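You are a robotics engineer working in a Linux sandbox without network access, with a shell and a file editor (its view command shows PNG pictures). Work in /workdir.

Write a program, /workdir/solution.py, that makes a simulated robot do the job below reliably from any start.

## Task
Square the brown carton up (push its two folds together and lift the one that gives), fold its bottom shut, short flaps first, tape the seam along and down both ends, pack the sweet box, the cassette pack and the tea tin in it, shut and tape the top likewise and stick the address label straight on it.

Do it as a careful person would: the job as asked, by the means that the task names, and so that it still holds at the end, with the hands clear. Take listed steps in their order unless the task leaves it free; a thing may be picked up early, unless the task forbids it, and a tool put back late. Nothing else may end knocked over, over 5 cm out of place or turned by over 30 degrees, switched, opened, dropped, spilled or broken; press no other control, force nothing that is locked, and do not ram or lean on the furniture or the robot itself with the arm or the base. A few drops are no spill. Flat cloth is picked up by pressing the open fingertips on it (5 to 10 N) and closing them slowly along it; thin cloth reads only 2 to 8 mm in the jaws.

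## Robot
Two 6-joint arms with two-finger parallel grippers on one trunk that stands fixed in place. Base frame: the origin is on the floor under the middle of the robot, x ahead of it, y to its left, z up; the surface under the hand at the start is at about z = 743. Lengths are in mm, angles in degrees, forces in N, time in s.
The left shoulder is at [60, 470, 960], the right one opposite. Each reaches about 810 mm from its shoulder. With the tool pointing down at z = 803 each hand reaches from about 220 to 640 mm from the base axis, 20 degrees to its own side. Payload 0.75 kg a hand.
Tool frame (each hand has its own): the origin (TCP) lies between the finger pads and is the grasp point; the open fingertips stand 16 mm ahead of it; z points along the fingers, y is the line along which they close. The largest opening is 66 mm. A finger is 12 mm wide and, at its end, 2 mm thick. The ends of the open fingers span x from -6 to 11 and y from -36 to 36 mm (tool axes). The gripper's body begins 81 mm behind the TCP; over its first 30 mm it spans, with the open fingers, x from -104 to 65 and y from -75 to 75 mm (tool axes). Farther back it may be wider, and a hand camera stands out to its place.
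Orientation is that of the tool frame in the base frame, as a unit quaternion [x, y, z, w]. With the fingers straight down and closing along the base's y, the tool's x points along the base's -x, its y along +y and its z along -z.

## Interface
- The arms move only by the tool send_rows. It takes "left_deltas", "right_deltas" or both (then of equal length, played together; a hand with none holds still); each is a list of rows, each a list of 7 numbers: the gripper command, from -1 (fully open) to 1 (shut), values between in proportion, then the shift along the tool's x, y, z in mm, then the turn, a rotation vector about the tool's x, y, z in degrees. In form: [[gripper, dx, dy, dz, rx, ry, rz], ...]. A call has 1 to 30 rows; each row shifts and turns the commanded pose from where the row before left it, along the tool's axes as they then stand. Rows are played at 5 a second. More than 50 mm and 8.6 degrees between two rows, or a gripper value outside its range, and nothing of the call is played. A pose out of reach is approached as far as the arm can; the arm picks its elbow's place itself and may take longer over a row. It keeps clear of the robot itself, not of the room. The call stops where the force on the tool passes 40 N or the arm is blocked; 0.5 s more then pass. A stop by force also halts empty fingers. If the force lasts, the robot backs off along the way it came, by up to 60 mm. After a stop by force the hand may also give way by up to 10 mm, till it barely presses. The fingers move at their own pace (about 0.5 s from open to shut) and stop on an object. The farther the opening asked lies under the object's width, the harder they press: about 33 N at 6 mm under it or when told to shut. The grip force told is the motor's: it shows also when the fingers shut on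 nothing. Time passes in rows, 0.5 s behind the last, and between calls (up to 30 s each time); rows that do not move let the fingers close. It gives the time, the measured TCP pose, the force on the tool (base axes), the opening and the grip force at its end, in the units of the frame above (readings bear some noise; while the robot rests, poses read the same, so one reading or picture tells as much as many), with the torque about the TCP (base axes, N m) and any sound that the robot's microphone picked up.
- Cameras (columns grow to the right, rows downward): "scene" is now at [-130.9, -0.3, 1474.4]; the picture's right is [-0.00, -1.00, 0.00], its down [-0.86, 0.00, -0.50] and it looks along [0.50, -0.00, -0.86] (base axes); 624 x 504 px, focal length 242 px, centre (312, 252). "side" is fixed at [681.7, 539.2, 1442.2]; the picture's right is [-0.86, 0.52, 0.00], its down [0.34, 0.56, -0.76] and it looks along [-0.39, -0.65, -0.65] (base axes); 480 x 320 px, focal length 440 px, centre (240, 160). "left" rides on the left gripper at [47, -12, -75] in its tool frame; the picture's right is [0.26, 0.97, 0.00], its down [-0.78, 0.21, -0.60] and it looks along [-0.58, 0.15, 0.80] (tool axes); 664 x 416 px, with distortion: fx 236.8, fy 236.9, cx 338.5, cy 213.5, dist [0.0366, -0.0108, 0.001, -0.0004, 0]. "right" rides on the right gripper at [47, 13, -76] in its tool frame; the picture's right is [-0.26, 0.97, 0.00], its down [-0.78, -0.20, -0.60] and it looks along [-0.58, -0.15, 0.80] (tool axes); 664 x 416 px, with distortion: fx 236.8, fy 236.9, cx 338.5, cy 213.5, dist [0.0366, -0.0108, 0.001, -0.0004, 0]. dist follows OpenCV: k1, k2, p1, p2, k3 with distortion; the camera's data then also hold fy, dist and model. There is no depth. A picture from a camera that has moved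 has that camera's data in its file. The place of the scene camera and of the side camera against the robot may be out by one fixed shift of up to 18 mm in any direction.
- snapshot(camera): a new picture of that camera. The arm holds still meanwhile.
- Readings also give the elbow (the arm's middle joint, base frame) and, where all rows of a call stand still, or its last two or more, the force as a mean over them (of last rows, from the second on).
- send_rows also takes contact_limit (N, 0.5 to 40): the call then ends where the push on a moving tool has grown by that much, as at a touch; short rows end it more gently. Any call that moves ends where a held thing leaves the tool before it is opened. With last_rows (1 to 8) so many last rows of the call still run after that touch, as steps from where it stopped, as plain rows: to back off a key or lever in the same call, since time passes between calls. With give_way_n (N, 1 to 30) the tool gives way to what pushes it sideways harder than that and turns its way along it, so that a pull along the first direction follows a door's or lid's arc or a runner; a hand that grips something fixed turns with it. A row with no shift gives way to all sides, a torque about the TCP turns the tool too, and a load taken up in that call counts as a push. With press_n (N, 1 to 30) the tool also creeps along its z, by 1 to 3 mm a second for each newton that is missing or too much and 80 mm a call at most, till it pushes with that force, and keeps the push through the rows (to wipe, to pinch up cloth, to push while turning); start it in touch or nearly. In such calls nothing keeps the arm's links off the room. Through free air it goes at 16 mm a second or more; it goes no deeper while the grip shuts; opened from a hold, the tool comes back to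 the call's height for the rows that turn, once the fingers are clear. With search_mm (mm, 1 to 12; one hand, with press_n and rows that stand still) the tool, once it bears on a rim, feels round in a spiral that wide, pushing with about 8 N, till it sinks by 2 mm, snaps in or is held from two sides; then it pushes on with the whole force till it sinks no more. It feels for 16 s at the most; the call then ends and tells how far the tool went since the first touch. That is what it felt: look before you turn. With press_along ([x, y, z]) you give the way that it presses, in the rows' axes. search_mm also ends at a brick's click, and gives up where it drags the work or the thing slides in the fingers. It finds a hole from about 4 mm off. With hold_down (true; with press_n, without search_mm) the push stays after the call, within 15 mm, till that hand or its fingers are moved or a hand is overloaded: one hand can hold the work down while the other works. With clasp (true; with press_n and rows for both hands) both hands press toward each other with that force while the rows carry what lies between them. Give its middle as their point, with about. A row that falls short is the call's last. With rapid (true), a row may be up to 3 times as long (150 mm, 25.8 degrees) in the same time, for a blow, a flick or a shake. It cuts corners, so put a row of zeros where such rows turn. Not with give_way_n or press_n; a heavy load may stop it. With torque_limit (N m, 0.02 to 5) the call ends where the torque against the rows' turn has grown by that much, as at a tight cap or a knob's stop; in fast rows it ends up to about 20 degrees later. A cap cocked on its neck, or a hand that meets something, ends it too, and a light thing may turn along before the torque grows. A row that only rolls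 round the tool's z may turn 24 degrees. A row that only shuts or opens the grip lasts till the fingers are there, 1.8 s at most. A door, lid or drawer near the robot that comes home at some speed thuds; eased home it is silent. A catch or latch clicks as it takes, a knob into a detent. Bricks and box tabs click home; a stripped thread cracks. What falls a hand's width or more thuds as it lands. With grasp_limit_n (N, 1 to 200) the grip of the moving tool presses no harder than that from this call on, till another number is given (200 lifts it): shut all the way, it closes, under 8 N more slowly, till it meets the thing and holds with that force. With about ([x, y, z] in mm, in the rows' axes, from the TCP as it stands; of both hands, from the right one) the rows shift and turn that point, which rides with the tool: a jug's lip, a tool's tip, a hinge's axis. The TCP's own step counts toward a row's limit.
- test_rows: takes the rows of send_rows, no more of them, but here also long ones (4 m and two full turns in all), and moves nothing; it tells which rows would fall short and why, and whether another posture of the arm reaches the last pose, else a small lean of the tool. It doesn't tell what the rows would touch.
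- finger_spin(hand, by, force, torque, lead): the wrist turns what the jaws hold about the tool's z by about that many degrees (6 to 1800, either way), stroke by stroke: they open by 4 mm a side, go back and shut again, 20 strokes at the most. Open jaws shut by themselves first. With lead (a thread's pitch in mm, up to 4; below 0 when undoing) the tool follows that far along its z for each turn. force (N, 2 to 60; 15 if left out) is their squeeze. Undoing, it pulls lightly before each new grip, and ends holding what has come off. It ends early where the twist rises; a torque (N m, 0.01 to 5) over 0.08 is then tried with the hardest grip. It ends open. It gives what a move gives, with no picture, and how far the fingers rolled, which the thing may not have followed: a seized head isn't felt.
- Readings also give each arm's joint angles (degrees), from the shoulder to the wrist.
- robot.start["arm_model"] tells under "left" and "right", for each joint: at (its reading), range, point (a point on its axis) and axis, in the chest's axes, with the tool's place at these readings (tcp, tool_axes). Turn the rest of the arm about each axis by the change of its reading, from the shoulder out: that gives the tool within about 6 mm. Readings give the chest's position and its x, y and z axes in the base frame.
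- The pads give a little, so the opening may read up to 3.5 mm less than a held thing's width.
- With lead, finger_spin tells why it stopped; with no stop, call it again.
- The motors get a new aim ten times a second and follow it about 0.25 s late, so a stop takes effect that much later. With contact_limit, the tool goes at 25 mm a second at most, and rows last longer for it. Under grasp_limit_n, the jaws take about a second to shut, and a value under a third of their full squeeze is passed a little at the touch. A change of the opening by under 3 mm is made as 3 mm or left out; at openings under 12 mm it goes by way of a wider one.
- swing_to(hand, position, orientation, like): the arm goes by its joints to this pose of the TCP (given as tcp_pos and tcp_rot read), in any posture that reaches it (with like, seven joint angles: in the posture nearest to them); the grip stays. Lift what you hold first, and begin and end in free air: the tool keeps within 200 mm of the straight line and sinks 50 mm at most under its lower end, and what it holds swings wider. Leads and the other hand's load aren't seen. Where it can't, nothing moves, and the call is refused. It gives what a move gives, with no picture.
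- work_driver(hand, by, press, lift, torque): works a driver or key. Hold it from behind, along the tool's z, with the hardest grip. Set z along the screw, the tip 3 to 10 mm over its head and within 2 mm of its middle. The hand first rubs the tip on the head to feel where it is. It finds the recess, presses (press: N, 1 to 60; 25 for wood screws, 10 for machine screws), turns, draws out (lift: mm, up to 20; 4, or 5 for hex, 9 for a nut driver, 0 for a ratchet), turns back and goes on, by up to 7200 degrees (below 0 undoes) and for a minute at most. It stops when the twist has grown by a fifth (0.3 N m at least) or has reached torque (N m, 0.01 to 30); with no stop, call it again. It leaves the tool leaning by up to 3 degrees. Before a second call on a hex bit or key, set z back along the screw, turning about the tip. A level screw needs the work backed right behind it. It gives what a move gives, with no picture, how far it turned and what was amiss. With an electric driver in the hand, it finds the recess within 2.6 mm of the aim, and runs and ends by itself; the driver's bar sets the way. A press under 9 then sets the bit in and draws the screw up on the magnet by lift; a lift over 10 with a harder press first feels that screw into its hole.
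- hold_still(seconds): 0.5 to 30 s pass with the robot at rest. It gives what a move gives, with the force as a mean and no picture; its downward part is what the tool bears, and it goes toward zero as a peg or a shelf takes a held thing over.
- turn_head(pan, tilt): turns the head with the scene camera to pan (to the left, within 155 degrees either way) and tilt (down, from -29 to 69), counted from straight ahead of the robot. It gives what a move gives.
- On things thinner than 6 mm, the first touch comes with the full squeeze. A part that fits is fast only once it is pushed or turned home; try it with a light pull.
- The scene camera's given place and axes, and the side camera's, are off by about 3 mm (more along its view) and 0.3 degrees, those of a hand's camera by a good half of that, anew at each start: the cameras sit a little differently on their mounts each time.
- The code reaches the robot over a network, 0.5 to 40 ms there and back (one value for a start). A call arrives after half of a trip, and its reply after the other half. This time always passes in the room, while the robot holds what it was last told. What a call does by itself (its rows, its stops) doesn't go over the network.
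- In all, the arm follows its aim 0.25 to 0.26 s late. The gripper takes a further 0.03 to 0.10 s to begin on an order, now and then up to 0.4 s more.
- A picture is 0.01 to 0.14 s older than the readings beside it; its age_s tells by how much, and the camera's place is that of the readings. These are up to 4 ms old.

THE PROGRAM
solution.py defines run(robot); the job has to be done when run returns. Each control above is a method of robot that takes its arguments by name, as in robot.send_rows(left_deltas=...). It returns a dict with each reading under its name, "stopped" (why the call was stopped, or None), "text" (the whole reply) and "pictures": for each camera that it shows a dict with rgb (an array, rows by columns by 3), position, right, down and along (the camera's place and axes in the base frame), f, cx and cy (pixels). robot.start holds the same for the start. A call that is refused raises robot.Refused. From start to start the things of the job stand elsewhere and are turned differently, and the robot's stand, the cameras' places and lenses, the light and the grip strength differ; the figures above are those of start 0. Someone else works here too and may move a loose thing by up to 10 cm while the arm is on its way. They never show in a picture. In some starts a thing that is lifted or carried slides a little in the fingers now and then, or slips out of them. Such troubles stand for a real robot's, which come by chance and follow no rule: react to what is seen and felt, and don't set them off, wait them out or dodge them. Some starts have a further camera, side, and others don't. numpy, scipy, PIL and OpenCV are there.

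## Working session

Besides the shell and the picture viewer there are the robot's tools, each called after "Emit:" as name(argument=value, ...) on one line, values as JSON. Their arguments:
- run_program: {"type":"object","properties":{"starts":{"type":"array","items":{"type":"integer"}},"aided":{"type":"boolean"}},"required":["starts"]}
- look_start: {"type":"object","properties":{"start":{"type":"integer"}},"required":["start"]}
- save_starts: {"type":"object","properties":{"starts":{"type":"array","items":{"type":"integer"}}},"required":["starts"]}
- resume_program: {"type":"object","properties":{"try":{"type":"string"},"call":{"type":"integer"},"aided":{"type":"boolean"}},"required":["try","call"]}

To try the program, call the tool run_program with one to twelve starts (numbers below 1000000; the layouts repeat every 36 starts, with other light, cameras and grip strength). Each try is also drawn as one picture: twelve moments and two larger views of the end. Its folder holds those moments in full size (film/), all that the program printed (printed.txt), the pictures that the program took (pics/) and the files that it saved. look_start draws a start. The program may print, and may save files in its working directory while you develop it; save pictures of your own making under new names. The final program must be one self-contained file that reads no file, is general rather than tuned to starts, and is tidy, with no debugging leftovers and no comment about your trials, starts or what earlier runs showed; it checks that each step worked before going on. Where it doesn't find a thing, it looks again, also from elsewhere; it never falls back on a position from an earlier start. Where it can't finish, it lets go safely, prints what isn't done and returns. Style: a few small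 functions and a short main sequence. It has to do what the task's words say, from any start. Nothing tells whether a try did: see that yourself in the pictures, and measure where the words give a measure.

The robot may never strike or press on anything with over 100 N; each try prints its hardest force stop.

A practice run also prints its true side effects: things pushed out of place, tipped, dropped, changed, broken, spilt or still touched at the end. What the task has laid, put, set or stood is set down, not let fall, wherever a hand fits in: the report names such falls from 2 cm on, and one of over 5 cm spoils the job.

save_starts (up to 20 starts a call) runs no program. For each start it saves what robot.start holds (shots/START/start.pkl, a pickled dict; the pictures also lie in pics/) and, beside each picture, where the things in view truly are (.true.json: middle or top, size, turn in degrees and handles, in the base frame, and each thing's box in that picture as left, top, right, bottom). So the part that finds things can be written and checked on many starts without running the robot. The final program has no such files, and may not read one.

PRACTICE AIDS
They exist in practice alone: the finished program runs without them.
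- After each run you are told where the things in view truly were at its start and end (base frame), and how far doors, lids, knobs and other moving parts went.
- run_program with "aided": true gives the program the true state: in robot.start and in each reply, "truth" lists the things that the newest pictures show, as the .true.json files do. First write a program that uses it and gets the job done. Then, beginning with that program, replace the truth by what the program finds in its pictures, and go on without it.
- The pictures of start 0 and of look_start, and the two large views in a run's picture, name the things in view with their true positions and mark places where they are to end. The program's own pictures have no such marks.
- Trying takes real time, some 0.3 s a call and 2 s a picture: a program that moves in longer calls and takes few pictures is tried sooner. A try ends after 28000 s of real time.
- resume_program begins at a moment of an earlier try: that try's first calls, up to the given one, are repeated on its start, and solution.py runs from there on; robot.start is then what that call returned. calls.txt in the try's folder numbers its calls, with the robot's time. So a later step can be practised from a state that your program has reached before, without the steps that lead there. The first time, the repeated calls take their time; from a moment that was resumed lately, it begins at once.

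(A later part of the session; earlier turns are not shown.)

```bash
cd /workdir && cat src/p1_math.py src/p2_shapes.py src/p3_vision.py
```

```text
"""Make up a flat carton, pack it, tape it and label it with a two-armed robot (mm, degrees, N)."""
import contextlib
import functools
import itertools
import re
from collections import namedtuple

import cv2
import numpy as np
from scipy.spatial.transform import Rotation

# ---------------------------------------------------------------- geometry

X, Y, UP = np.eye(3)
ZERO = np.zeros(3)
CORNERS = np.array(list(itertools.product((-1.0, 1.0), repeat=3)))


class Failed(Exception):
    """A step did not work."""


class Refused(Failed):
    """The robot did not take a call."""


class Flawed(Failed):
    """A step is not done well, but the job can go on."""


class Lost(Failed):
    """A thing is not where it should be."""

    def __init__(self, name):
        super().__init__(f"the {name} is not where it should be")
        self.name = name


def first(entry):
    return entry[0]


def best_of(entries, enough=10, patience=2):
    """The entry with the best rating. The longer the search lasts, the lower a rating is enough to end it."""
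    best = None
    for i, entry in enumerate(entries):
        best = max(best or entry, entry, key=first)
        if best[0] > max(enough - i / patience, enough / 2):
            break
    return best


def norm(v):
    return np.sqrt(np.einsum("...i,...i", v, v))


def unit(v):
    return np.asarray(v, float) / norm(v)


def sin(angle):
    return np.sin(np.radians(angle))


def cos(angle):
    return np.cos(np.radians(angle))


def acos(value):
    return np.degrees(np.arccos(np.clip(value, -1, 1)))


def heading(v):
    return np.degrees(np.arctan2(v[1], v[0]))


def wrap(angle, period=360):
    return (angle + period / 2) % period - period / 2


def rot(vector):
    """The rotation matrix of a rotation vector, or those of a list of them."""
    vector = np.radians(np.asarray(vector, float))
    return cv2.Rodrigues(vector)[0] if vector.ndim == 1 else Rotation.from_rotvec(vector).as_matrix()


def rotvec(R):
    return np.degrees(Rotation.from_matrix(R[:3, :3]).as_rotvec())


def pose(p=ZERO, R=np.eye(3)):
    T = np.zeros(max(np.shape(p)[:-1], R.shape[:-2]) + (4, 4))
    T[..., :3, :3], T[..., :3, 3], T[..., 3, 3] = R, p, 1
    return T


def turn(vector, about=ZERO):
    """The turn by a rotation vector about a point."""
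    R = rot(vector)
    return pose(about - R @ about, R)


def inv(T):
    return np.linalg.inv(T)


def apply(T, points):
    points = np.asarray(points, float)
    return points @ T[..., :3, :3].swapaxes(-1, -2) + (T[..., :3, 3] if points.ndim == 1 else T[..., None, :3, 3])


def axes(z, x):
    """The orientation with this z axis whose x axis is nearest to the given one."""
    z = unit(z)
    y = unit(np.cross(z, x))
    return np.column_stack([np.cross(y, z), y, z])


def between(A, B, shares):
    return pose(A[:3, 3] + np.outer(shares, (B - A)[:3, 3]), A[:3, :3] @ rot(np.outer(shares, rotvec(inv(A) @ B))))


def steps(A, B, length, angle):
    """How many steps of this length and angle lead from one pose to the other."""
    turned = acos((np.sum(A[:3, :3] * B[:3, :3]) - 1) / 2)
    return int(max(norm((A - B)[:3, 3]) / length, turned / angle)) + 1


def shares(count):
    return np.arange(1, count + 1) / count


# ---------------------------------------------------------------- the arms' build

SIDE = {"left": 1, "right": -1}
OTHER = {"left": "right", "right": "left"}
SHOULDER = {hand: np.array([60, 470.0 * side, 960]) for hand, side in SIDE.items()}
UPPER_ARM, FOREARM, HAND, ELBOW_BEND = 305.94, 300.0, 199.8, 11.31
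TOOL_AXES = axes(X, -UP)
LOWEST, HIGHEST = np.array([[-100, -95, 28, -166, -99, -166], [120, 65, 168, 166, 120, 166]])


def links(hand, q):
    """The poses of the upper arm, the forearm, the wrist and the tool, for a posture or a list of them."""
    q = (np.asarray(q) * [-SIDE[hand], 1, 1, -SIDE[hand], 1, -SIDE[hand]]).T[..., None]
    waist = rot(UP * q[0])
    upper = pose(SHOULDER[hand], waist @ rot(Y * (q[1] + ELBOW_BEND - 90)))
    fore = pose(apply(upper, X * UPPER_ARM), waist @ rot(Y * (q[1] + q[2] - 90)) @ rot(X * q[3]))
    wrist = fore @ pose(X * FOREARM, rot(Y * q[4]))
    return upper, fore, wrist, wrist @ pose(X * HAND, rot(X * q[5]) @ TOOL_AXES)


def forward(hand, q):
    return links(hand, q)[3]


def inverse(hand, poses, bend=1):
    """The postures along a list of poses, with the wrist bent down (1) or up (-1)."""
    wrist = poses[:, :3, 3] - HAND * poses[:, :3, 2] - SHOULDER[hand]
    d, waist = np.minimum(norm(wrist), UPPER_ARM + FOREARM), heading(wrist.T)
    lift = acos(wrist[:, 2] / norm(wrist)) - acos((UPPER_ARM**2 + d * d - FOREARM**2) / (2 * UPPER_ARM * d))
    elbow = 180 - acos((UPPER_ARM**2 + FOREARM**2 - d * d) / (2 * UPPER_ARM * FOREARM))
    fore = rot(np.outer(waist, UP)) @ rot(np.outer(lift + elbow - 90, Y))
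    M = np.moveaxis(fore.swapaxes(1, 2) @ poses[:, :3, :3] @ TOOL_AXES.T, 0, 2)
    roll, spin = (np.unwrap(heading(bend * np.array(v)), period=360) for v in ((-M[2, 0], M[1, 0]), (M[0, 2], M[0, 1])))
    short = (norm(wrist) - d) / 2
    q = [waist, lift - ELBOW_BEND, elbow + ELBOW_BEND - short, roll, bend * acos(M[0, 0]), spin]
    return np.column_stack(q) * [-SIDE[hand], 1, 1, -SIDE[hand], 1, -SIDE[hand]]


def shifted(hand, start, shift):
    """The posture that shifts the tool. It turns a little where the joints would have to go far to keep it from turning."""
    q, goal = np.array(start, float), pose(shift) @ forward(hand, start)
    for _ in range(6):
        T = forward(hand, q + np.eye(7, 6, -1))
        now, *nudged = np.hstack([T[:, :3, 3] - goal[:3, 3], 80 * (T - goal)[:, :3, :3].reshape(7, 9)])
        J = np.array(nudged) - now
        q = np.clip(q - np.linalg.solve(J @ J.T + 0.2 * np.eye(6), J @ now + 0.2 * (q - start)), LOWEST, HIGHEST)
    return q


def joint_torques(hand, q, force, point):
    """The torques (N m) with which a point of the tool pushes with this force."""
    upper, fore, wrist, tool = links(hand, q)
    mirror = -SIDE[hand]
    ways = [mirror * UP, upper[:3, 1], upper[:3, 1], mirror * fore[:3, 0], wrist[:3, 1], mirror * wrist[:3, 0]]
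    levers = apply(tool, point) - np.array([upper, upper, fore, wrist, wrist, wrist])[:, :3, 3]
    return np.cross(ways, levers) @ force / 1000


# ---------------------------------------------------------------- shapes

# A block's pose, its half sizes, the lines that show on it, and its colour where that helps to find it.
Part = namedtuple("Part", "T half edges colour")
EDGE_ENDS = [(i, j) for i in range(8) for j in range(i) if bin(i ^ j).count("1") == 1]
PURPLE, BLUE, GREEN, RED = (95, 48, 80), (45, 78, 130), (65, 105, 58), (175, 58, 48)
BROWN, BLACK, WHITE = (165, 120, 78), (52, 50, 48), (205, 188, 168)


def block(T, low, high, colour=None):
    low, high = np.array(low, float), np.array(high, float)
    half = np.abs(high - low) / 2
    return Part(T @ pose((low + high) / 2), half, (CORNERS * half)[EDGE_ENDS], colour)


def drum(T, centre, radius, low, high, colour=None, rims=(1,)):
    angles, half = np.linspace(0, 360, 17 if radius > 20 else 11), (high - low) / 2
    ring = np.column_stack([cos(angles), sin(angles), 0 * angles]) * radius / cos(0.42 * angles[1])
    edges = np.concatenate([np.stack([ring[:-1], ring[1:]], 1) + UP * rim * half for rim in rims])
    return Part(T @ pose([*centre, low + half]), np.array([0.8 * radius, 0.8 * radius, half]), edges, colour)


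def balls(radius, *points):
    return np.array([[*point, radius] for point in points], float)


GRIPPER = [((-38, -75, -111), (38, 75, -72)), ((-104, -28, -125), (-38, 28, -75)), ((38, -28, -105), (65, 28, -68))]
LINK_BALLS = [balls(55, (200, 0, 20), (300, 0, 20)), balls(42, *np.outer(range(60, 301, 60), X)),
              balls(38, X * 40, X * 70),
              np.vstack([balls(21, *itertools.product((-19, 19), (-56, -19, 19, 56), [-91])),
                         balls(28, (-80, 0, -100), (-55, 0, -100)), balls(18, (48, 0, -86)),
                         *[balls(0, *itertools.product(*zip(*box))) for box in GRIPPER]])]
BODY_BALLS = sum(map(len, LINK_BALLS))
PLATE_TOP = 833
PLATE = block(pose(), (-310, -605, 770), (176, 605, PLATE_TOP))
TRUNK = [PLATE, block(pose(), (-250, -45, 830), (-160, 45, 1400)), block(pose(), (-250, -70, 1380), (-80, 70, 1550)),
         *[block(pose(place), (-70, -70, -130), (70, 70, 20)) for place in SHOULDER.values()]]
FINGER_EDGES = np.array([[(8.9, 35.7, 13), (14.6, 47.5, -15)], [(-0.8, 32.5, 13), (-19.5, 37.6, -40)]])     # as a hand's camera sees them


def finger_points(width, side):
    """The corners of a finger in the tool frame."""
    sections = [(16, -6, 7, 2.5), (-38, -12, 22, 25), (-66, -14, 22, 26)]
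    return np.array([[x, side * (width / 2 + y), z] for z, a, b, t in sections for x in (a, b) for y in (0, t)])


def arm_balls(hand, q, width, held):
    """The middles and radii of balls that fill an arm and what it holds, for a list of postures."""
    fingers = [balls(r, (2, side * (width / 2 + y), z)) for side in (1, -1)
               for y, z, r in ((1, 12, 4), (6, -10, 9), (12, -35, 15), (13, -58, 17))]
    sets = [*LINK_BALLS[:3], np.vstack([LINK_BALLS[3], *fingers, held])]
    return np.concatenate([apply(T, s[:, :3]) for T, s in zip(links(hand, q), sets)], 1), np.vstack(sets)[:, 3]


def arm_parts(hand, q):
    upper, fore, wrist, tool = links(hand, q)
    return [block(upper, (-30, -45, -40), (335, 45, 85)), block(fore, (-30, -42, -42), (325, 42, 42)),
            block(wrist, (0, -35, -35), (90, 35, 35)), *[block(tool, *box) for box in GRIPPER]]


def distance(points, parts):
    """How far each point is from the nearest of the parts; below 0 inside of one."""
    flat = points.reshape(-1, 3).T.copy()
    nearest = np.full(flat.shape[1], 999.0)
    for part in parts:
        out = np.abs(part.T[:3, :3].T @ (flat - part.T[:3, 3:])) - part.half[:, None]
        nearest = np.minimum(nearest, norm(np.maximum(out, 0).T) + np.minimum(out.max(0), 0))
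    return nearest.reshape(points.shape[:-1])


CARD = 3.5                          # the carton's board
LENGTH, WIDTH, FLAP = 220, 150, 75.5
END, FLANK, LID = LENGTH / 2 + CARD, WIDTH / 2 + CARD, 54.7     # from its middle to its outer faces
LONG, SHORT = [0, 2], [1, 3]        # the flaps, counted round the carton
NEAR, FAR = LONG
STAND = 53.5 + FLAP                 # and to the ends of its unfolded flaps


def carton_walls(T, square):
    """Each wall's frame (x along it, y into the carton, z to the upper flaps), half length and half height."""
    corner = T @ pose((-LENGTH / 2 - WIDTH / 2 * cos(square), -WIDTH / 2 * sin(square), 0))
    for length, height, bend in [(LENGTH, 53, square), (WIDTH, 49, 180 - square)] * 2:
        yield corner @ pose((length / 2, -CARD / 2, 0)), length / 2, height
        corner = corner @ pose(X * length, rot(UP * bend))


def carton_parts(T, square, upper, lower):
    """The walls and flaps. upper and lower are the angles of the flaps at either end, or None where that end is taped."""
    ends = {1: upper, -1: lower}
    parts = [block(T, (-END + 3, -FLANK, way * 47), (END - 3, FLANK, way * LID), BROWN) for way in ends if ends[way] is None]
    parts = [part._replace(edges=part.edges[part.edges[..., 2].min(1) > 0]) for part in parts]
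    for i, (wall, length, height) in enumerate(carton_walls(T, square)):
        parts.append(block(wall, (-length, -CARD / 2, -height), (length, CARD / 2, height), BROWN))
        for way in (way for way in ends if ends[way] is not None):
            hinge, half = wall @ pose(UP * way * height, rot(-X * way * ends[way][i])), length - (1, 4)[i % 2]
            parts.append(block(hinge, (-half, -CARD / 2, 0), (half, CARD / 2, way * FLAP), BROWN))
    return parts


GOODS = {"sweet box": (150, 44, 36), "cassette pack": (110, 36, 70), "tea tin": (54, 54, 70)}
ROLLER = np.array([141.0, -51, 29])      # on the tape gun
GUN_BALLS = np.vstack([balls(32, (60, 10, 29), (8, 10, 29), (34, 36, 29), (34, -16, 29)), balls(18, (-140, -17, 29)),
                       balls(29, (128, -40, 29), (90, -30, 29))])
HINGE = np.array([LENGTH + CARD, WIDTH + CARD]) / 2      # how far the short and the long flaps' hinges are from the middle
# How things may come to lie after a fall, by how far they are rolled about their length and pitched.
TOPPLED = {name: {(90, 0): pose((0, GOODS[name][2] / 2, GOODS[name][1] / 2), rot(X * 90))} for name in ("cassette pack", "tea tin")}
TOPPLED["tape gun"] = {(roll, pitch): pose(UP * height, rot(Y * pitch) @ rot(X * roll)) @ pose(UP * -28)
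                       for roll, pitch, height in ((90, -7, 45.5), (180, 2, 27), (-90, -22, 49), (-90, 49, 86))}


def gun_parts(T, fallen):
    """The handle, the roll and the roller, with the roll's hub or, after a fall, the side plate."""
    rims = (1, -1) if fallen else (1,)
    side = block(T @ turn(UP * -5), (-41, -37, 0), (70, 21, 2)) if fallen else drum(T, (35, 8.5), 38.5, 52, 52.5, RED)
    return [block(T, (-153, -27.3, 14), (-25.5, -8, 42), RED), side, drum(T, (35, 8.5), 54, 3, 52.5, rims=rims), drum(T, ROLLER[:2], 12, 3, 53, rims=rims)]


OFFERED = pose((0, -38.4, 75))      # the label on its feeder
SHAPES = {
    "sweet box": lambda T: [block(T, (-75, -22, 0), (75, 22, 36), PURPLE)],
    "cassette pack": lambda T: [block(T, (-55, -18, 0), (55, 18, 70), BLUE)],
    "tea tin": lambda T: [drum(T, (0, 0), 27, 0, 70, GREEN, (1, -1))],
    "label": lambda T: [block(T, (-30, -45, 0.2), (30, 45, 0.3), WHITE)],
    "feeder": lambda T: [block(T, (-59.3, -49.5, 0), (59.3, 58, 73.3), BLACK), *SHAPES["label"](T @ OFFERED)],
    "leaflet": lambda T: [block(T @ pose(Y * -92, rot(X * 61.3)), (-211, 0, -0.5), (211, 302, 0), WHITE)],
}
# ---------------------------------------------------------------- matching shapes to pictures


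class View:
    """A picture, with the arms' readings at that moment."""

    def __init__(self, camera, picture, joints, widths):
        self.camera, self.picture, self.joints, self.widths = camera, picture, joints, widths
        self.rgb = np.ascontiguousarray(picture["rgb"], np.uint8)
        self.told = pose(picture["position"], axes(picture["along"], picture["right"]))
        self.mask = None

    def place(self, state):
        """Where the camera truly is."""
        error = state[self.camera + " camera"]
        if self.camera == "scene":
            return pose(self.told[:3, 3] + error[:3], rot(error[3:]) @ self.told[:3, :3])
        hand, q = self.camera, self.joints[self.camera]
        return forward(hand, q + state[hand]) @ inv(forward(hand, q)) @ self.told @ pose(error[:3], rot(error[3:]))

    def pixels(self, points):
        """The pixels of points given in the camera's axes."""
        c, z = self.picture, np.maximum(points[..., 2], 1.0)
        x, y = points[..., 0] / z, points[..., 1] / z
        if c.get("dist") is not None:
            r = np.minimum(x * x + y * y, 3.0)
            bulge = 1 + c["dist"][0] * r + c["dist"][1] * r * r
            x, y = x * bulge + c["dist"][3] * r, y * bulge + c["dist"][2] * r
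        return np.clip(np.stack([c["cx"] + c["f"] * x, c["cy"] + c.get("fy", c["f"]) * y], -1) - 0.5, -9000, 9000)

    def project(self, state, points):
        return self.pixels(apply(inv(self.place(state)), points))

    @functools.lru_cache(36)
    def blurred(self, sigma):
        return cv2.GaussianBlur(np.sqrt(self.rgb.astype(np.float32) + 10) / 6, (0, 0), sigma)

    def clear(self, state):
        """The mask of the pixels that no arm hides."""
        if self.mask is not None:
            return self.mask
        mask = np.zeros(self.rgb.shape[:2], np.uint8)
        mask[2:-2, 2:-2] = 1
        for hand in SIDE:
            q = self.joints[hand] + state[hand]
            hulls = [apply(forward(hand, q), finger_points(self.widths[hand], side)) for side in (1, -1)]
            if hand != self.camera:
                hulls += [apply(part.T, CORNERS * part.half) for part in arm_parts(hand, q)]
            for hull in hulls:
                hull = apply(inv(self.place(state)), hull)
                if hull[:, 2].min() > 5:
                    cv2.fillConvexPoly(mask, cv2.convexHull(self.pixels(hull).astype(np.int32)), 0)
        self.mask = cv2.erode(mask, np.ones((3, 3) if self.camera == "scene" else (15, 15), np.uint8))
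        return self.mask


def sample(image, uv):
    flat = uv.reshape(-1, 2).astype(np.float32)
    grid = np.resize(flat, (len(flat) // 1000 + 1, 1000, 2))
    values = cv2.remap(image, grid, None, cv2.INTER_LINEAR, borderMode=cv2.BORDER_REPLICATE)
    return values.reshape(-1, *image.shape[2:])[:len(flat)].reshape(uv.shape[:-1] + image.shape[2:])


def hidden(eye, points, parts):
    """Which of the points lie behind one of the parts."""
    rays = np.ascontiguousarray((points.reshape(-1, 3) - eye).T, np.float32)
    result, lengths = np.zeros(rays.shape[1], bool), norm(rays.T)
    for part in (part for part in parts if part.half.min() > 0.3):
        way, R, half = (np.float32(v) for v in (part.T[:3, 3] - eye, part.T[:3, :3].T, part.half - 0.3))
        near = np.flatnonzero(way @ rays > lengths * np.sqrt(way @ way - half @ half)) if norm(way) > norm(half) + 1 else slice(None)
        slope = 1 / (R @ rays[:, near] + 1e-9)
        middle, reach = (R @ way)[:, None] * slope, half[:, None] * np.abs(slope)
        enter, leave = (middle - reach).max(0), (middle + reach).min(0)
        result[near] |= (enter < leave) & (enter > 0) & (enter < 1)
    return result.reshape(points.shape[:-1])


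def seen_strokes(view, state, parts, others=(), pixels=10, masked=True):
    """Short pieces of the parts' edges that are in sight: the part of each, and its ends on that part."""
    eye, edges = view.place(state)[:3, 3], np.concatenate([part.edges / part.half for part in parts])
    owners = np.repeat(range(len(parts)), [len(part.edges) for part in parts])
    world = stroke_ends(parts, owners, edges)
    away, length = norm(world.mean(1) - eye), norm(world[:, 1] - world[:, 0])
    size = np.maximum(np.minimum(12, away / 15), pixels * away / view.picture["f"])
    counts = np.maximum(np.round(length / size), 1).astype(int) * (length > 6)
    edge = np.repeat(range(len(edges)), counts)
    cuts = np.add.outer(np.arange(len(edge)) - (np.cumsum(counts) - counts)[edge], (0, 1)) / counts[edge, None]
    owners, ends = owners[edge], edges[edge, :1] + cuts[..., None] * np.diff(edges, axis=1)[edge]
    world = stroke_ends(parts, owners, ends)
    local = apply(inv(view.place(state)), world)
    uv = view.pixels(local)
    keep = (local[..., 2].min(1) > 15) & (norm(uv[:, 1] - uv[:, 0]) > 2) & ~hidden(eye, world.mean(1), [*parts, *others])
    if masked:
        keep &= sample(view.clear(state), uv).all(1)
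    return owners[keep], ends[keep]


def stroke_ends(parts, owners, ends):
    T = np.array([part.T * (*part.half, 1) for part in parts])[owners]
    return np.einsum("nij,nkj->nki", T[:, :3, :3], ends) + T[:, None, :3, 3]


def across(uv, count=5):
    """Points along strokes given by their ends, and the strokes' normals."""
    way = uv[..., 1, :] - uv[..., 0, :]
    points = uv[..., 0, :] + np.multiply.outer(np.linspace(0.1, 0.9, count), way)
    return points, way[..., ::-1] * (1, -1) / (norm(way)[..., None] + 1e-6)


def edge_score(view, uv, sigma):
    """For each stroke, how clearly (0 to 1) the picture has an edge along it."""
    points, normal = across(uv, 3)
    reach, image = normal * (0.5 + sigma), view.blurred(sigma)
    steps = sample(image, points + reach) - sample(image, points - reach)
    mean = steps.mean(0)
    strength = np.maximum(norm(mean) - 0.8 * norm(steps - mean).mean(0), 0)
    return strength / (strength + 0.08)


def likeness(view, uv, colour):
    """How like the colour (0 to 1) these pixels are, in any light."""
    ratio = 2 * np.log(sample(view.blurred(0.7), uv) * 6 / np.sqrt(np.add(colour, 10)))
    light = ratio.mean(-1, keepdims=True)
    return np.exp(-((ratio - light) ** 2).sum(-1) / 0.09 - light[..., 0] ** 2 / 0.6)


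def find_edges(view, uv, reach):
    """For each stroke the nearest clear edge: a point on it, its normal and a weight."""
    points, normal = across(uv, 7)
    offsets = np.arange(-reach - 1.5, reach + 1.6, 0.5)
    profile = sample(view.blurred(0.7), points[:, :, None] + offsets[:, None] * normal[:, None]).mean(0)
    slope, offsets = norm(profile[:, 2:] ** 2 - profile[:, :-2] ** 2), offsets[2:-2]
    slope /= 2 * profile.mean((1, 2))[:, None]
    before, peak, after = slope[:, :-2], slope[:, 1:-1], slope[:, 2:]
    merit = ((peak >= before) & (peak > after)) * peak / (peak + 0.06) * np.exp(-0.7 * (offsets / reach) ** 2)
    pick = np.arange(len(uv)), merit.argmax(1)
    fine = 0.25 * (after[pick] - before[pick]) / (np.abs(2 * peak[pick] - before[pick] - after[pick]) + 1e-6)
    weight = np.clip((peak[pick] - 0.015) / 0.04, 0, 1) * (merit[pick] > 0)
    return uv.mean(1) + normal * (offsets[pick[1]] + np.clip(fine, -1, 1))[:, None], normal, weight


def fit_edges(views, state, shape, priors, others=(), reaches=(4, 3, 2, 1.5)):
    """Adjust the entries of state named in priors (mean, spread) till shape() lies on the pictures' edges.

    Gives, for each view, the share of the strokes that met an edge."""
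    slots = [(name, i) for name, (_, spread) in priors.items() for i in np.flatnonzero(spread)]
    mean, spread = (np.array([priors[name][k][i] for name, i in slots], float) for k in (0, 1))
    for reach in reaches:
        parts = shape()
        strokes = [seen_strokes(view, state, parts, others) for view in views]
        found = [find_edges(view, view.project(state, stroke_ends(parts, *s)), reach)
                 for view, s in zip(views, strokes)]

        def misses():
            now = shape()
            return np.concatenate([((view.project(state, stroke_ends(now, *s)).mean(1) - f[0]) * f[1]).sum(1)
                                   for view, s, f in zip(views, strokes, found)])

        miss, weight, columns = misses(), np.concatenate([f[2] for f in found]), []
        for name, i in slots:
            state[name][i] += 0.02
            columns.append((misses() - miss) / 0.02)
            state[name][i] -= 0.02
        J, step = np.array(columns).T, np.zeros(len(slots))
        pull = (np.array([state[name][i] for name, i in slots]) - mean) / spread**2
        for scale in np.geomspace(reach, 0.25 * reach, 6):
            w = weight / (1 + ((miss + J @ step) / scale) ** 2) ** 2
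            step = -np.linalg.solve(J.T @ (J * w[:, None]) + np.diag(spread**-2.0), J.T @ (w * miss) + pull)
        for (name, i), change in zip(slots, step):
            state[name][i] += change
    met = np.split(weight * (np.abs(miss + J @ step) < 1), np.cumsum([len(f[2]) for f in found])[:-1])
    return np.array([m.sum() / (len(m) + 3) for m in met])


def match(view, state, parts, others, shifts, blur):
    """How well (0 to 1) the parts match the picture by edges and colour when they are moved by each of the shifts."""
    def mean_in_sight(values, points):
        seen = ~hidden(view.place(state)[:3, 3], points, others) * sample(view.clear(state), view.project(state, points))
        return (values * seen).sum(1) / (seen.sum(1) + 0.1 * seen.shape[1] + 0.1)

    inside = 0.75 * CORNERS if len(parts) > 1 else np.vstack([CORNERS * (share, 0.75, 0.75) for share in (0.2, 0.5, 0.75, 0.9)])
    spots = [(apply(part.T, inside * part.half) + shifts[:, None], part.colour) for part in parts if part.colour]
    colours = mean_in_sight(np.hstack([likeness(view, view.project(state, points), colour) for points, colour in spots]),
                            np.hstack([points for points, _ in spots]))
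    likely, edges = colours >= 0.75 * colours.max(), np.zeros(len(shifts))
    ends = stroke_ends(parts, *seen_strokes(view, state, parts, (), 9 * blur, masked=False))
    if len(ends):
        ends = ends[::len(ends) // 120 + 1] + shifts[likely, None, None]
        edges[likely] = mean_in_sight(edge_score(view, view.project(state, ends), blur), ends.mean(2))
    return edges * np.sqrt(colours)


def search(score, start, spread, count=300, rounds=6):
    """The best of clouds of trial values that close in on the highest score."""
    random = np.random.default_rng(0)
    mean, cover, best = np.array(start, float), np.diag(np.square(spread, dtype=float)), np.array(start, float)
    for _ in range(rounds):
        trials = np.vstack([best, random.multivariate_normal(mean, cover, count)])
        elite = trials[np.argsort(-score(trials))[:max(8, count // 15)]]
        cover = 0.5 * (elite - mean).T @ (elite - mean) / len(elite) + 0.5 * np.atleast_2d(np.cov(elite.T))
        best, mean = elite[0], elite.mean(0)
    return best
```

```bash
cd /workdir && cat src/p4_arms.py src/p7_plan.py
```

```text
# ---------------------------------------------------------------- moving the arms

LAG = np.array([0.15, 0.47, 0.34, 0.14, 0.22, 0.19])    # how far each joint trails its command by friction, when unloaded
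GIVE = np.array([0.39, 0.36, 0.2, 0.9, 0.25, 2.5])      # how far each gives way per N m
OWN_WEIGHT = 7.6 * UP, -136 * UP                        # what the arm has to lift of itself, and where in the tool frame
MARGIN = 25                                             # kept round the arms on free ways

# A pose of the tool, the force with which one of its points is to push, and the jaws' opening.
Aim = namedtuple("Aim", "T force point width", defaults=(ZERO, ZERO, None))
# What a hand holds, the tool's pose on it, its weight and, in the tool frame, balls that fill it, its middle and its top.
Load = namedtuple("Load", "name grip weight balls middle top")
NO_LOAD = Load(None, None, 0, np.zeros((0, 4)), ZERO, ZERO)


def load_of(name, grip):
    weight, body = (5, GUN_BALLS) if name == "tape gun" else (1, balls(3, *(CORNERS + UP) * GOODS[name] / 2 + UP * 12 * (CORNERS < 0)))
    return Load(name, grip, weight, np.column_stack([apply(inv(grip), body[:, :3]), body[:, 3]]), apply(inv(grip), (20, 0, 29)), grip[2, :3])


class Arm:
    """An arm: where it is meant to be, and what its soft joints have to be told for that."""

    def __init__(self, hand, state, reading):
        self.hand, self.state, self.bias, self.load = hand, state, np.zeros(6), NO_LOAD
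        self.width, self.exact = reading[hand + "_width"], False
        self.read(reading)
        self.meant, self.sent, self.sent_pose, self.way, self.force = self.joints, self.joints, self.told, np.zeros(6), ZERO

    def read(self, reading):
        self.joints = np.delete(np.array(reading[self.hand + "_joint angles"], float), 2)
        self.opening = reading[self.hand + "_width"]
        self.told = pose(reading[self.hand + "_tcp_pos"], Rotation.from_quat(reading[self.hand + "_tcp_rot"]).as_matrix())

    @property
    def q(self):
        return self.meant + self.state[self.hand]

    @property
    def aim(self):
        return forward(self.hand, self.q)

    @property
    def tool(self):
        """Where the tool truly is."""
        return forward(self.hand, self.joints + self.state[self.hand])

    @property
    def excess(self):
        """How much higher the tool is than it is meant to be."""
        return np.clip((self.tool - self.aim)[2, 3], -9, 9)

    def posture(self, T):
        """The posture for a pose that is nearest to the present one."""
        options = [self.q + wrap(inverse(self.hand, T[None], bend)[0] - self.q) for bend in (1, -1)]
        return min(options, key=lambda q: norm(q - self.q) - 20 * min(leeway(q), 0))

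    def balls(self, postures, width=None):
        return arm_balls(self.hand, postures, self.opening if width is None else width, self.load.balls)

    def command(self, q, force=ZERO, point=ZERO):
        """The joint command that takes the arm on to this posture, pushing with this force."""
        self.way = np.clip(self.way + (q - self.q) * 10, -1, 1)
        self.meant, self.force = q - self.state[self.hand], force
        sag = GIVE * (joint_torques(self.hand, q, *OWN_WEIGHT) + joint_torques(self.hand, q, UP * self.load.weight, self.load.middle))
        push, lag = GIVE * joint_torques(self.hand, q, force, point), (LAG + 0.42 * np.abs(sag)) * self.way
        return np.clip(self.meant + sag + push + lag + self.bias, LOWEST - 4, HIGHEST + 4)

    def line(self, aim, count):
        """Commands and openings for a straight way in so many steps."""
        postures = inverse(self.hand, between(self.aim, aim.T, shares(count)), np.sign(self.q[4]))
        if leeway(postures) < -8 or np.abs(postures[0] - self.q).max() > 170:
            raise Failed(f"the {self.hand} arm does not reach")
        forces = self.force + np.outer(shares(count), aim.force - self.force)
        widths = np.linspace(self.width, self.width if aim.width is None else aim.width, count + 1)[1:]
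        self.width = widths[-1]
        return [(self.command(q, force, aim.point), width) for q, force, width in zip(postures, forces, widths)]

    def row(self, sent, width):
        step = inv(self.sent_pose) @ forward(self.hand, sent)
        self.sent, self.sent_pose = sent, forward(self.hand, sent)
        return [float(v) for v in (np.clip(1 - width / 33, -1, 1), *step[:3, 3], *rotvec(step))]


def rows_needed(hand, a, b):
    return max(steps(forward(hand, a), forward(hand, b), 40, 6.5), int(np.abs(b - a).max() / 12) + 1)


def glide(a, b, step):
    """Postures from one to another, by about so many millimetres."""
    return a + np.outer(shares(int(np.abs((b - a) * [10, 10, 8, 4, 6, 4]).max() / step) + 1), b - a)


def leeway(postures):
    """How near the joints come to their ends. The last degrees of a stretching elbow add little reach."""
    return min(((postures - LOWEST) / (1, 1, 2, 1, 1, 1)).min(), (HIGHEST - postures).min())


def dense(poses, length, angle):
    return np.concatenate([[poses[0]], *[between(A, B, shares(steps(A, B, length, angle))) for A, B in zip(poses, poses[1:])]])


class Arms:
    """Both arms, with straight moves and free ways round what obstacles() lists."""

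    def __init__(self, robot, state, obstacles):
        self.robot, self.state, self.obstacles = robot, state, obstacles
        self.arm = {hand: Arm(hand, state, robot.start) for hand in SIDE}

    def __getitem__(self, hand):
        return self.arm[hand]

    def call(self, control, **arguments):
        """Gives why the call was stopped, where that does no harm."""
        try:
            reading = getattr(self.robot, control)(**arguments)
        except self.robot.Refused as refusal:
            raise Refused(str(refusal)) from None
        trouble = reading["stopped"] or next((key for key in reading if "out of reach" in key), None)
        for arm in self.arm.values():
            arm.read(reading)
            if reading["stopped"] or trouble and arm.hand + "_deltas" in arguments:
                arm.sent, arm.sent_pose, arm.exact = arm.joints, arm.told, False
        emptied = [hand for hand in SIDE if trouble and "the held thing left" in trouble and (f"({hand} hand)" in trouble or hand == arguments.get("hand"))]
        if trouble and not emptied:
            raise Failed(trouble)
        for hand, arm in self.arm.items():
            if arm.load.name and (hand in emptied or arm.opening < arm.width + 2):
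                name, arm.load = arm.load.name, NO_LOAD
                raise Lost(name)
        return trouble

    def play(self, commands, **options):
        """Send the hands' lists of joint commands and openings as rows."""
        moments, last = [], {hand: self[hand].sent for hand in commands}
        for moment in zip(*commands.values()):
            moment = dict(zip(commands, moment))
            count = max(rows_needed(hand, last[hand], sent) for hand, (sent, _) in moment.items())
            moments += [{hand: (last[hand] + share * (sent - last[hand]), width) for hand, (sent, width) in moment.items()}
                        for share in shares(count)]
            last = {hand: sent for hand, (sent, _) in moment.items()}
        for i in range(0, len(moments), 30):
            rows = {hand + "_deltas": [self[hand].row(*m[hand]) for m in moments[i:i + 30]] for hand in commands}
            stop = self.call("send_rows", **rows, **options)
            if stop:
                done = i + int(re.search(r"\d+", stop)[0])
                return self.play({hand: [m[hand] for m in moments[max(done - 1, 1):]] for hand in commands})

    def move(self, step=30, **paths):
        """Move one hand or both in straight lines, by so many millimetres a row."""
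        commands = {hand: [] for hand in paths}
        for moment in zip(*paths.values()):
            count = max(steps(self[hand].aim, aim.T, step, 2 + step / 6) for hand, aim in zip(paths, moment))
            for hand, aim in zip(paths, moment):
                commands[hand] += self[hand].line(aim, count)
        self.play(commands)

    def follow(self, paths, **legs):
        """Run these legs of the hands' paths, each by so many millimetres a row. The leg "near" ends in free air."""
        for leg, step in legs.items():
            moves = {hand: path[leg] for hand, path in paths.items() if leg in path}
            self.move(step, **moves)
            if leg == "near":
                self.learn(*moves)

    def grip(self, hand, width, force=200):
        self[hand].width = width
        self.play({hand: [(self[hand].sent, width)] * 2}, grasp_limit_n=force)
        return self[hand].opening

    def ease(self, hand):
        """Stop pushing, and let go of what is pinched."""
        arm = self[hand]
        if not arm.load.name and arm.width > 10:
            arm.width = max(arm.width, 50)
        self.play({hand: [(arm.command(arm.joints + self.state[hand]), arm.width)]})

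    def wait(self, seconds):
        self.call("hold_still", seconds=seconds)

    def learn(self, *hands):
        """In free air: make up from now on for what the joints fall short by."""
        for hand in hands:
            self[hand].bias += 0.2 * np.clip(self[hand].meant - self[hand].joints, -1.5, 1.5)

    def room(self, hand, postures, parts):
        """For each posture and ball of an arm, the distance to the parts and to the other arm."""
        other = self[OTHER[hand]]
        (middles, radii), (places, sizes) = self[hand].balls(postures), other.balls([other.q])
        room = np.minimum(distance(middles, parts), (norm(middles[:, :, None] - places[0]) - sizes).min(2))
        return room - radii, middles

    def rate(self, hand, path, parts, load=NO_LOAD):
        """How well an arm can follow a path (below 0: not at all), and its postures on the way."""
        aims = [aim for leg in path.values() for aim in leg]
        ratings, poses = [], dense([aim.T for aim in aims], 40, 15)
        for bend in (1, -1):
            postures = inverse(hand, poses, bend)
            rating = min(leeway(postures), 12)
            if rating > -6:
                swing = np.abs(np.diff(postures[:, 3], prepend=postures[0, 3])).max()
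                middles, radii = arm_balls(hand, postures, max(aim.width or 0 for aim in aims), load.balls)
                height = (middles[..., 2] - radii)[:, :BODY_BALLS].min() - self.state["table"][3]
                rating = min(rating, (distance(middles, parts) - radii - 5).min() / 2, height, (90 - swing) / 5, np.abs(postures[:, 4]).min() - 5)
            ratings.append((rating - np.abs(postures[:, 3]).max() / 100, postures))
        return max(ratings, key=first)

    def choose(self, hand, paths, parts, load=NO_LOAD):
        """The best of some paths, earlier ones being liked better: its rating, the postures on it and the path."""
        return best_of((*self.rate(hand, path, parts, load), path) for path in paths)

    def route(self, hand, goal, but):
        """Postures through which an arm gets to the goal without touching anything."""
        arm, parts, random = self[hand], self.obstacles(*but), np.random.default_rng(0)
        end_room, end_places = self.room(hand, np.array([arm.q, goal]), parts)

        def clear(a, b, margin):
            postures = glide(a, b, 25)
            room, places = self.room(hand, postures, parts)
            needed = np.where(norm(places[:, None] - end_places) < 130, end_room - 4, margin).min(1)
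            tops = forward(hand, postures)[:, 2, :3] @ arm.load.top
            return (room >= np.minimum(needed, margin)).all() and tops.min() > -0.25

        if clear(arm.q, goal, MARGIN):
            return [goal]
        for margin in (MARGIN, MARGIN / 3):
            shifts = [UP * 70, UP * 150, UP * 250, *random.normal((-40, 0, 130), 90, (8, 3))]
            outs, ins = ([end, *[q for q in (shifted(hand, end, s) for s in shifts) if clear(end, q, margin)]]
                         for end in (arm.q, goal))
            ways = [[a, b] for a in outs for b in ins]
            for _ in range(150):
                a, b = random.choice(outs), random.choice(ins)
                ways.append([a, np.clip(random.normal((a + b) / 2 - [0, 20, 0, 0, 0, 0], 25), LOWEST, HIGHEST), b])
            for way in sorted(ways, key=lambda way: norm(np.diff([arm.q, *way, goal], axis=0)).sum()):
                if all(clear(a, b, margin) for a, b in zip(way, way[1:])):
                    return [*way, goal]
        raise Failed(f"the {hand} arm finds no free way")

    def jump(self, hand, sent):
        """Go to a nearby command by the joints. Unlike rows this gets through a straight wrist, and leaves no doubt where the command is."""
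        arm, T = self[hand], forward(hand, sent)
        try:
            self.call("swing_to", hand=hand, position=T[:3, 3].tolist(), like=np.insert(sent, 2, 0).tolist(),
                      orientation=Rotation.from_matrix(T[:3, :3]).as_quat().tolist())
            arm.sent, arm.sent_pose, arm.exact = sent, T, True
        except Refused:
            self.play({hand: [(sent, arm.width)]})

    def swing(self, hand, goals, step=40):
        """Move an arm through some postures."""
        arm, rows = self[hand], []
        for a, b in zip([arm.q, *goals], goals):
            commands = [(arm.command(q), arm.width) for q in glide(a, b, step)]
            for straight, group in itertools.groupby(commands, lambda command: abs(command[0][4]) < 10):
                if straight:
                    self.play({hand: rows})
                    rows = []
                    for sent, _ in list(group)[::-8][::-1]:
                        self.jump(hand, sent)
                else:
                    rows += group
        self.play({hand: rows})

    def travel(self, hand, goal, width=None, but=()):
        """Take an arm to a posture by a free way."""
        arm = self[hand]
        if width is not None and width < arm.width:
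            self.grip(hand, width)
        self.swing(hand, self.route(hand, goal, but), 25 if arm.load.weight else 40)
        if not arm.exact:
            self.jump(hand, arm.sent)
        self.learn(hand)
        if width is not None and width > arm.width:
            self.grip(hand, width)


# ---------------------------------------------------------------- where to work


def lattice(low, high):
    return np.array(list(itertools.product(*(np.linspace(a, b, int((b - a) / 45) + 2) for a, b in zip(low, high)))))


# The room that the carton takes up when flat, while it is squared and rolled, when it stands, and with its flaps spread.
FLAT_ROOM = lattice((-112, -129, 0), (262, 129, 8))
SQUARING_ROOM = np.vstack([lattice((-112, -129, 0), (200, 129, 160)), lattice((200, -129, 0), (255, 129, 50)),
                           apply(pose(X * -112, rot(Y * -45)), lattice((0, -129, 0), (0, 129, 155))), lattice((-END, -151, 120), (END, 151, 260))])
STANDING_ROOM = lattice((-END, -FLANK, 0), (END, FLANK, 260))
SPREAD_ROOM = lattice((-END, -155, 98), (END, 155, 150))
SHELF = np.array([(55, -85), (55, 80), (-50, 0)])      # the goods wait on the robot's plate, where both arms reach
SHELVED = block(pose(UP * PLATE_TOP), (-125, -105, 0), (110, 100, 70))
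ASIDE = ("table", "carton", *GOODS)


def places_near(place, x, y, turns):
    """Places round the given one, the nearest first."""
    shifts = [shift + UP * turned for shift in grid(x, y, 25) for turned in turns]
    return [place[:3] + shift for shift in sorted(shifts, key=lambda shift: norm(shift * (1, 1, 4)))]


def best_place(places, ratings):
    """The place whose worst rating is best, and that rating. Early places need not be as good as late ones."""
    best = -20, places[0]
    for i, place in enumerate(places):
        needed, worst = best[0] + 0.5, 99
        for rating in ratings(place):
            worst = min(worst, rating)
            if worst < needed:
                break
        else:
            best = worst, place
        if best[0] > (3 if i == 0 else 6 - i / 80):
            break
    return best


class Plan:
    """Where the tape gun and the label's feeder are to be, where the carton is squared and rolled, and where it is packed and taped."""

    def __init__(self, cell):
        self.cell, self.home, plans = cell, {name: cell.state[name] for name in ("tape gun", "feeder")}, []
        for back, aside in itertools.product((0, 34), (0, 60, 150)):
            cell.state.update(self.home, feeder=cell.place(cell.spot(self.home["feeder"]) @ pose(Y * back)))
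            rating, gun = best_place(places_near(self.home["tape gun"][:3] - Y * aside, 250, 25 if aside else 150, range(-30, 46, 15)), self.gun_ratings)
            cell.state["tape gun"] = np.array([*gun, 0])
            squaring, self.square = best_place(places_near(np.array([380, -130, -90]), 125, 150, range(-14, 15, 7)), self.square_ratings)
            taping, tape = best_place(places_near(np.array([410, -110, -40]), 125, 175, range(-20, 31, 10)), self.tape_ratings)
            plans.append((min(rating, squaring, taping), gun, cell.state["feeder"], self.square, tape))
            if plans[-1][0] > 1.5:
                break
        cell.state.update({name: place.copy() for name, place in self.home.items()})
        self.rating, self.gun, self.feeder, self.square, self.tape = max(plans, key=first)

    def rate(self, hand, paths, but=ASIDE, load=NO_LOAD, shelved=True):
        return self.cell.arms.choose(hand, paths, [SHELVED] * shelved + self.cell.obstacles(*but), load)[0]

    def clearance(self, room, poses, overhang, but=ASIDE):
        """Rates how freely something gets through these poses on the table."""
        points = apply(dense(poses, 40, 10), room)
        parts = [part for part in self.cell.obstacles(*but) if part is not PLATE or room is not FLAT_ROOM]
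        parts.append(block(self.cell.frame("feeder") @ OFFERED, (-30, -45, -45), (30, 45, 0)))
        beyond = distance(points[:, room[:, 2] == 0] - UP * 12, self.cell.parts("table")).max(1)
        gaps = np.minimum(distance(points, parts).min(1) - 8, overhang - beyond) / 2
        return gaps[-1] if gaps.min() > gaps[0] - 1 else gaps.min()

    def gun_ratings(self, place):
        home, G, but = self.cell.frame("tape gun"), self.cell.spot(place), ("table", "tape gun", *GOODS)
        yield self.rate("right", [{"at": [Aim(G @ GUN_GRIP, width=56)]}], but)
        if steps(home, G, 1, 1) > 1:
            yield self.clearance(np.vstack([lattice((-153, -28, 0), (-20, -7, 43)), lattice((-20, -55, 0), (153, 55, 55))]), [home, G], 20, but)
            yield self.rate("right", shove_paths(home, G), but)

    def square_ratings(self, place):
        start, F = self.cell.spot(self.cell.state["carton"]), self.cell.spot(place)
        halfway = unturned(start, F)
        yield min(self.clearance(SQUARING_ROOM, [F], 90), self.clearance(STANDING_ROOM, [F], 25))
        yield self.clearance(FLAT_ROOM, [start, halfway, F], 85) + 4
        for hand in SIDE:
            yield self.rate(hand, tuck_paths(raised(F, STAND), hand, 0))
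            yield self.rate(hand, roll_paths(raised(F, STAND), F, True, hand))
            yield self.rate(hand, roll_paths(F @ pose((20, 0, FLANK), rot(X * 90)), F, False, hand))
            yield self.rate(hand, square_paths(F, hand))
            yield self.rate(hand, drag_paths(halfway, F, hand))
        yield self.rate("right", drag_paths(start, halfway, "right", True))

    def tape_ratings(self, place):
        start, F = self.cell.spot(self.square), self.cell.spot(place)
        B, low = raised(F, STAND), raised(F, LID)
        yield self.clearance(STANDING_ROOM, [start, F], 25)
        yield self.clearance(np.vstack([STANDING_ROOM, SPREAD_ROOM]), [F], 25)
        for T, turned in itertools.product((B, low), (-4, 4)):
            yield self.rate("right", [tape_path(T @ turn(UP * turned), GUN_HELD)], (*ASIDE, "tape gun"), load_of("tape gun", GUN_HELD), T is B)
        for hand in SIDE:
            yield min(self.rate(hand, fold_paths(B, hand, np.zeros(4))), self.rate(hand, fold_paths(low, hand, np.array([-60, 90, 40, 90]))))
            yield min(self.rate(hand, shut_paths(low, hand, [-60] * 4)), self.rate(hand, flare_paths(low, hand, 0)))
            yield self.rate(hand, slide_paths([raised(start, LID), low], hand))
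        yield min(self.rate("left", [hold_path(T)]) for T in (B, low))
        for name in GOODS:
            yield self.rate("right", (pack_path(low, name, grip) for grip in packing_grips(name)))

    def labelling(self, B):
        """The best way to label the carton at B: its rating, the grip, the hands that lay and press, and the label's pose on it."""
        arms, parts = self.cell.arms, self.cell.obstacles("table", "carton")
        box, low_box = (block(B, (-END, -FLANK, -LID), (END, FLANK, top)) for top in (LID, LID - 16))
        places = [pose((0, 36 * side, LID), rot(UP * turned)) for side in (-1, 1) for turned in (-90, 90)]

        def rated(R, hands):
            peeling = arms.rate(hands[0], peel_path(self.cell.frame("feeder"), R), [box, *self.cell.obstacles(*ASIDE, "feeder")])[0]
            laying, L = max(((arms.rate(hands[0], lay_path(B @ L, R), [low_box, *parts])[0], L) for L in places), key=first)
            pressing = arms.choose(hands[1], smooth_paths(B @ L), parts)[0] if min(peeling, laying) > -6 else -6
            return min(peeling, laying, pressing), R, hands, L

        return best_of(itertools.starmap(rated, itertools.product(label_grips(), itertools.permutations(SIDE))), 4)

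    def label_ratings(self, place):
        start, F = self.cell.spot(self.cell.state["carton"]), self.cell.spot(place)
        if steps(start, F, 1, 1) > 1:
            yield self.clearance(STANDING_ROOM, [start, F], 10)
            yield min(self.rate(hand, slide_paths([raised(start, LID), raised(F, LID)], hand)) for hand in SIDE)
        yield 3 * self.labelling(raised(F, LID))[0]

    def label_place(self):
        return best_place(places_near(self.cell.state["carton"], 50, 225, [0])[::2], self.label_ratings)[1]
```

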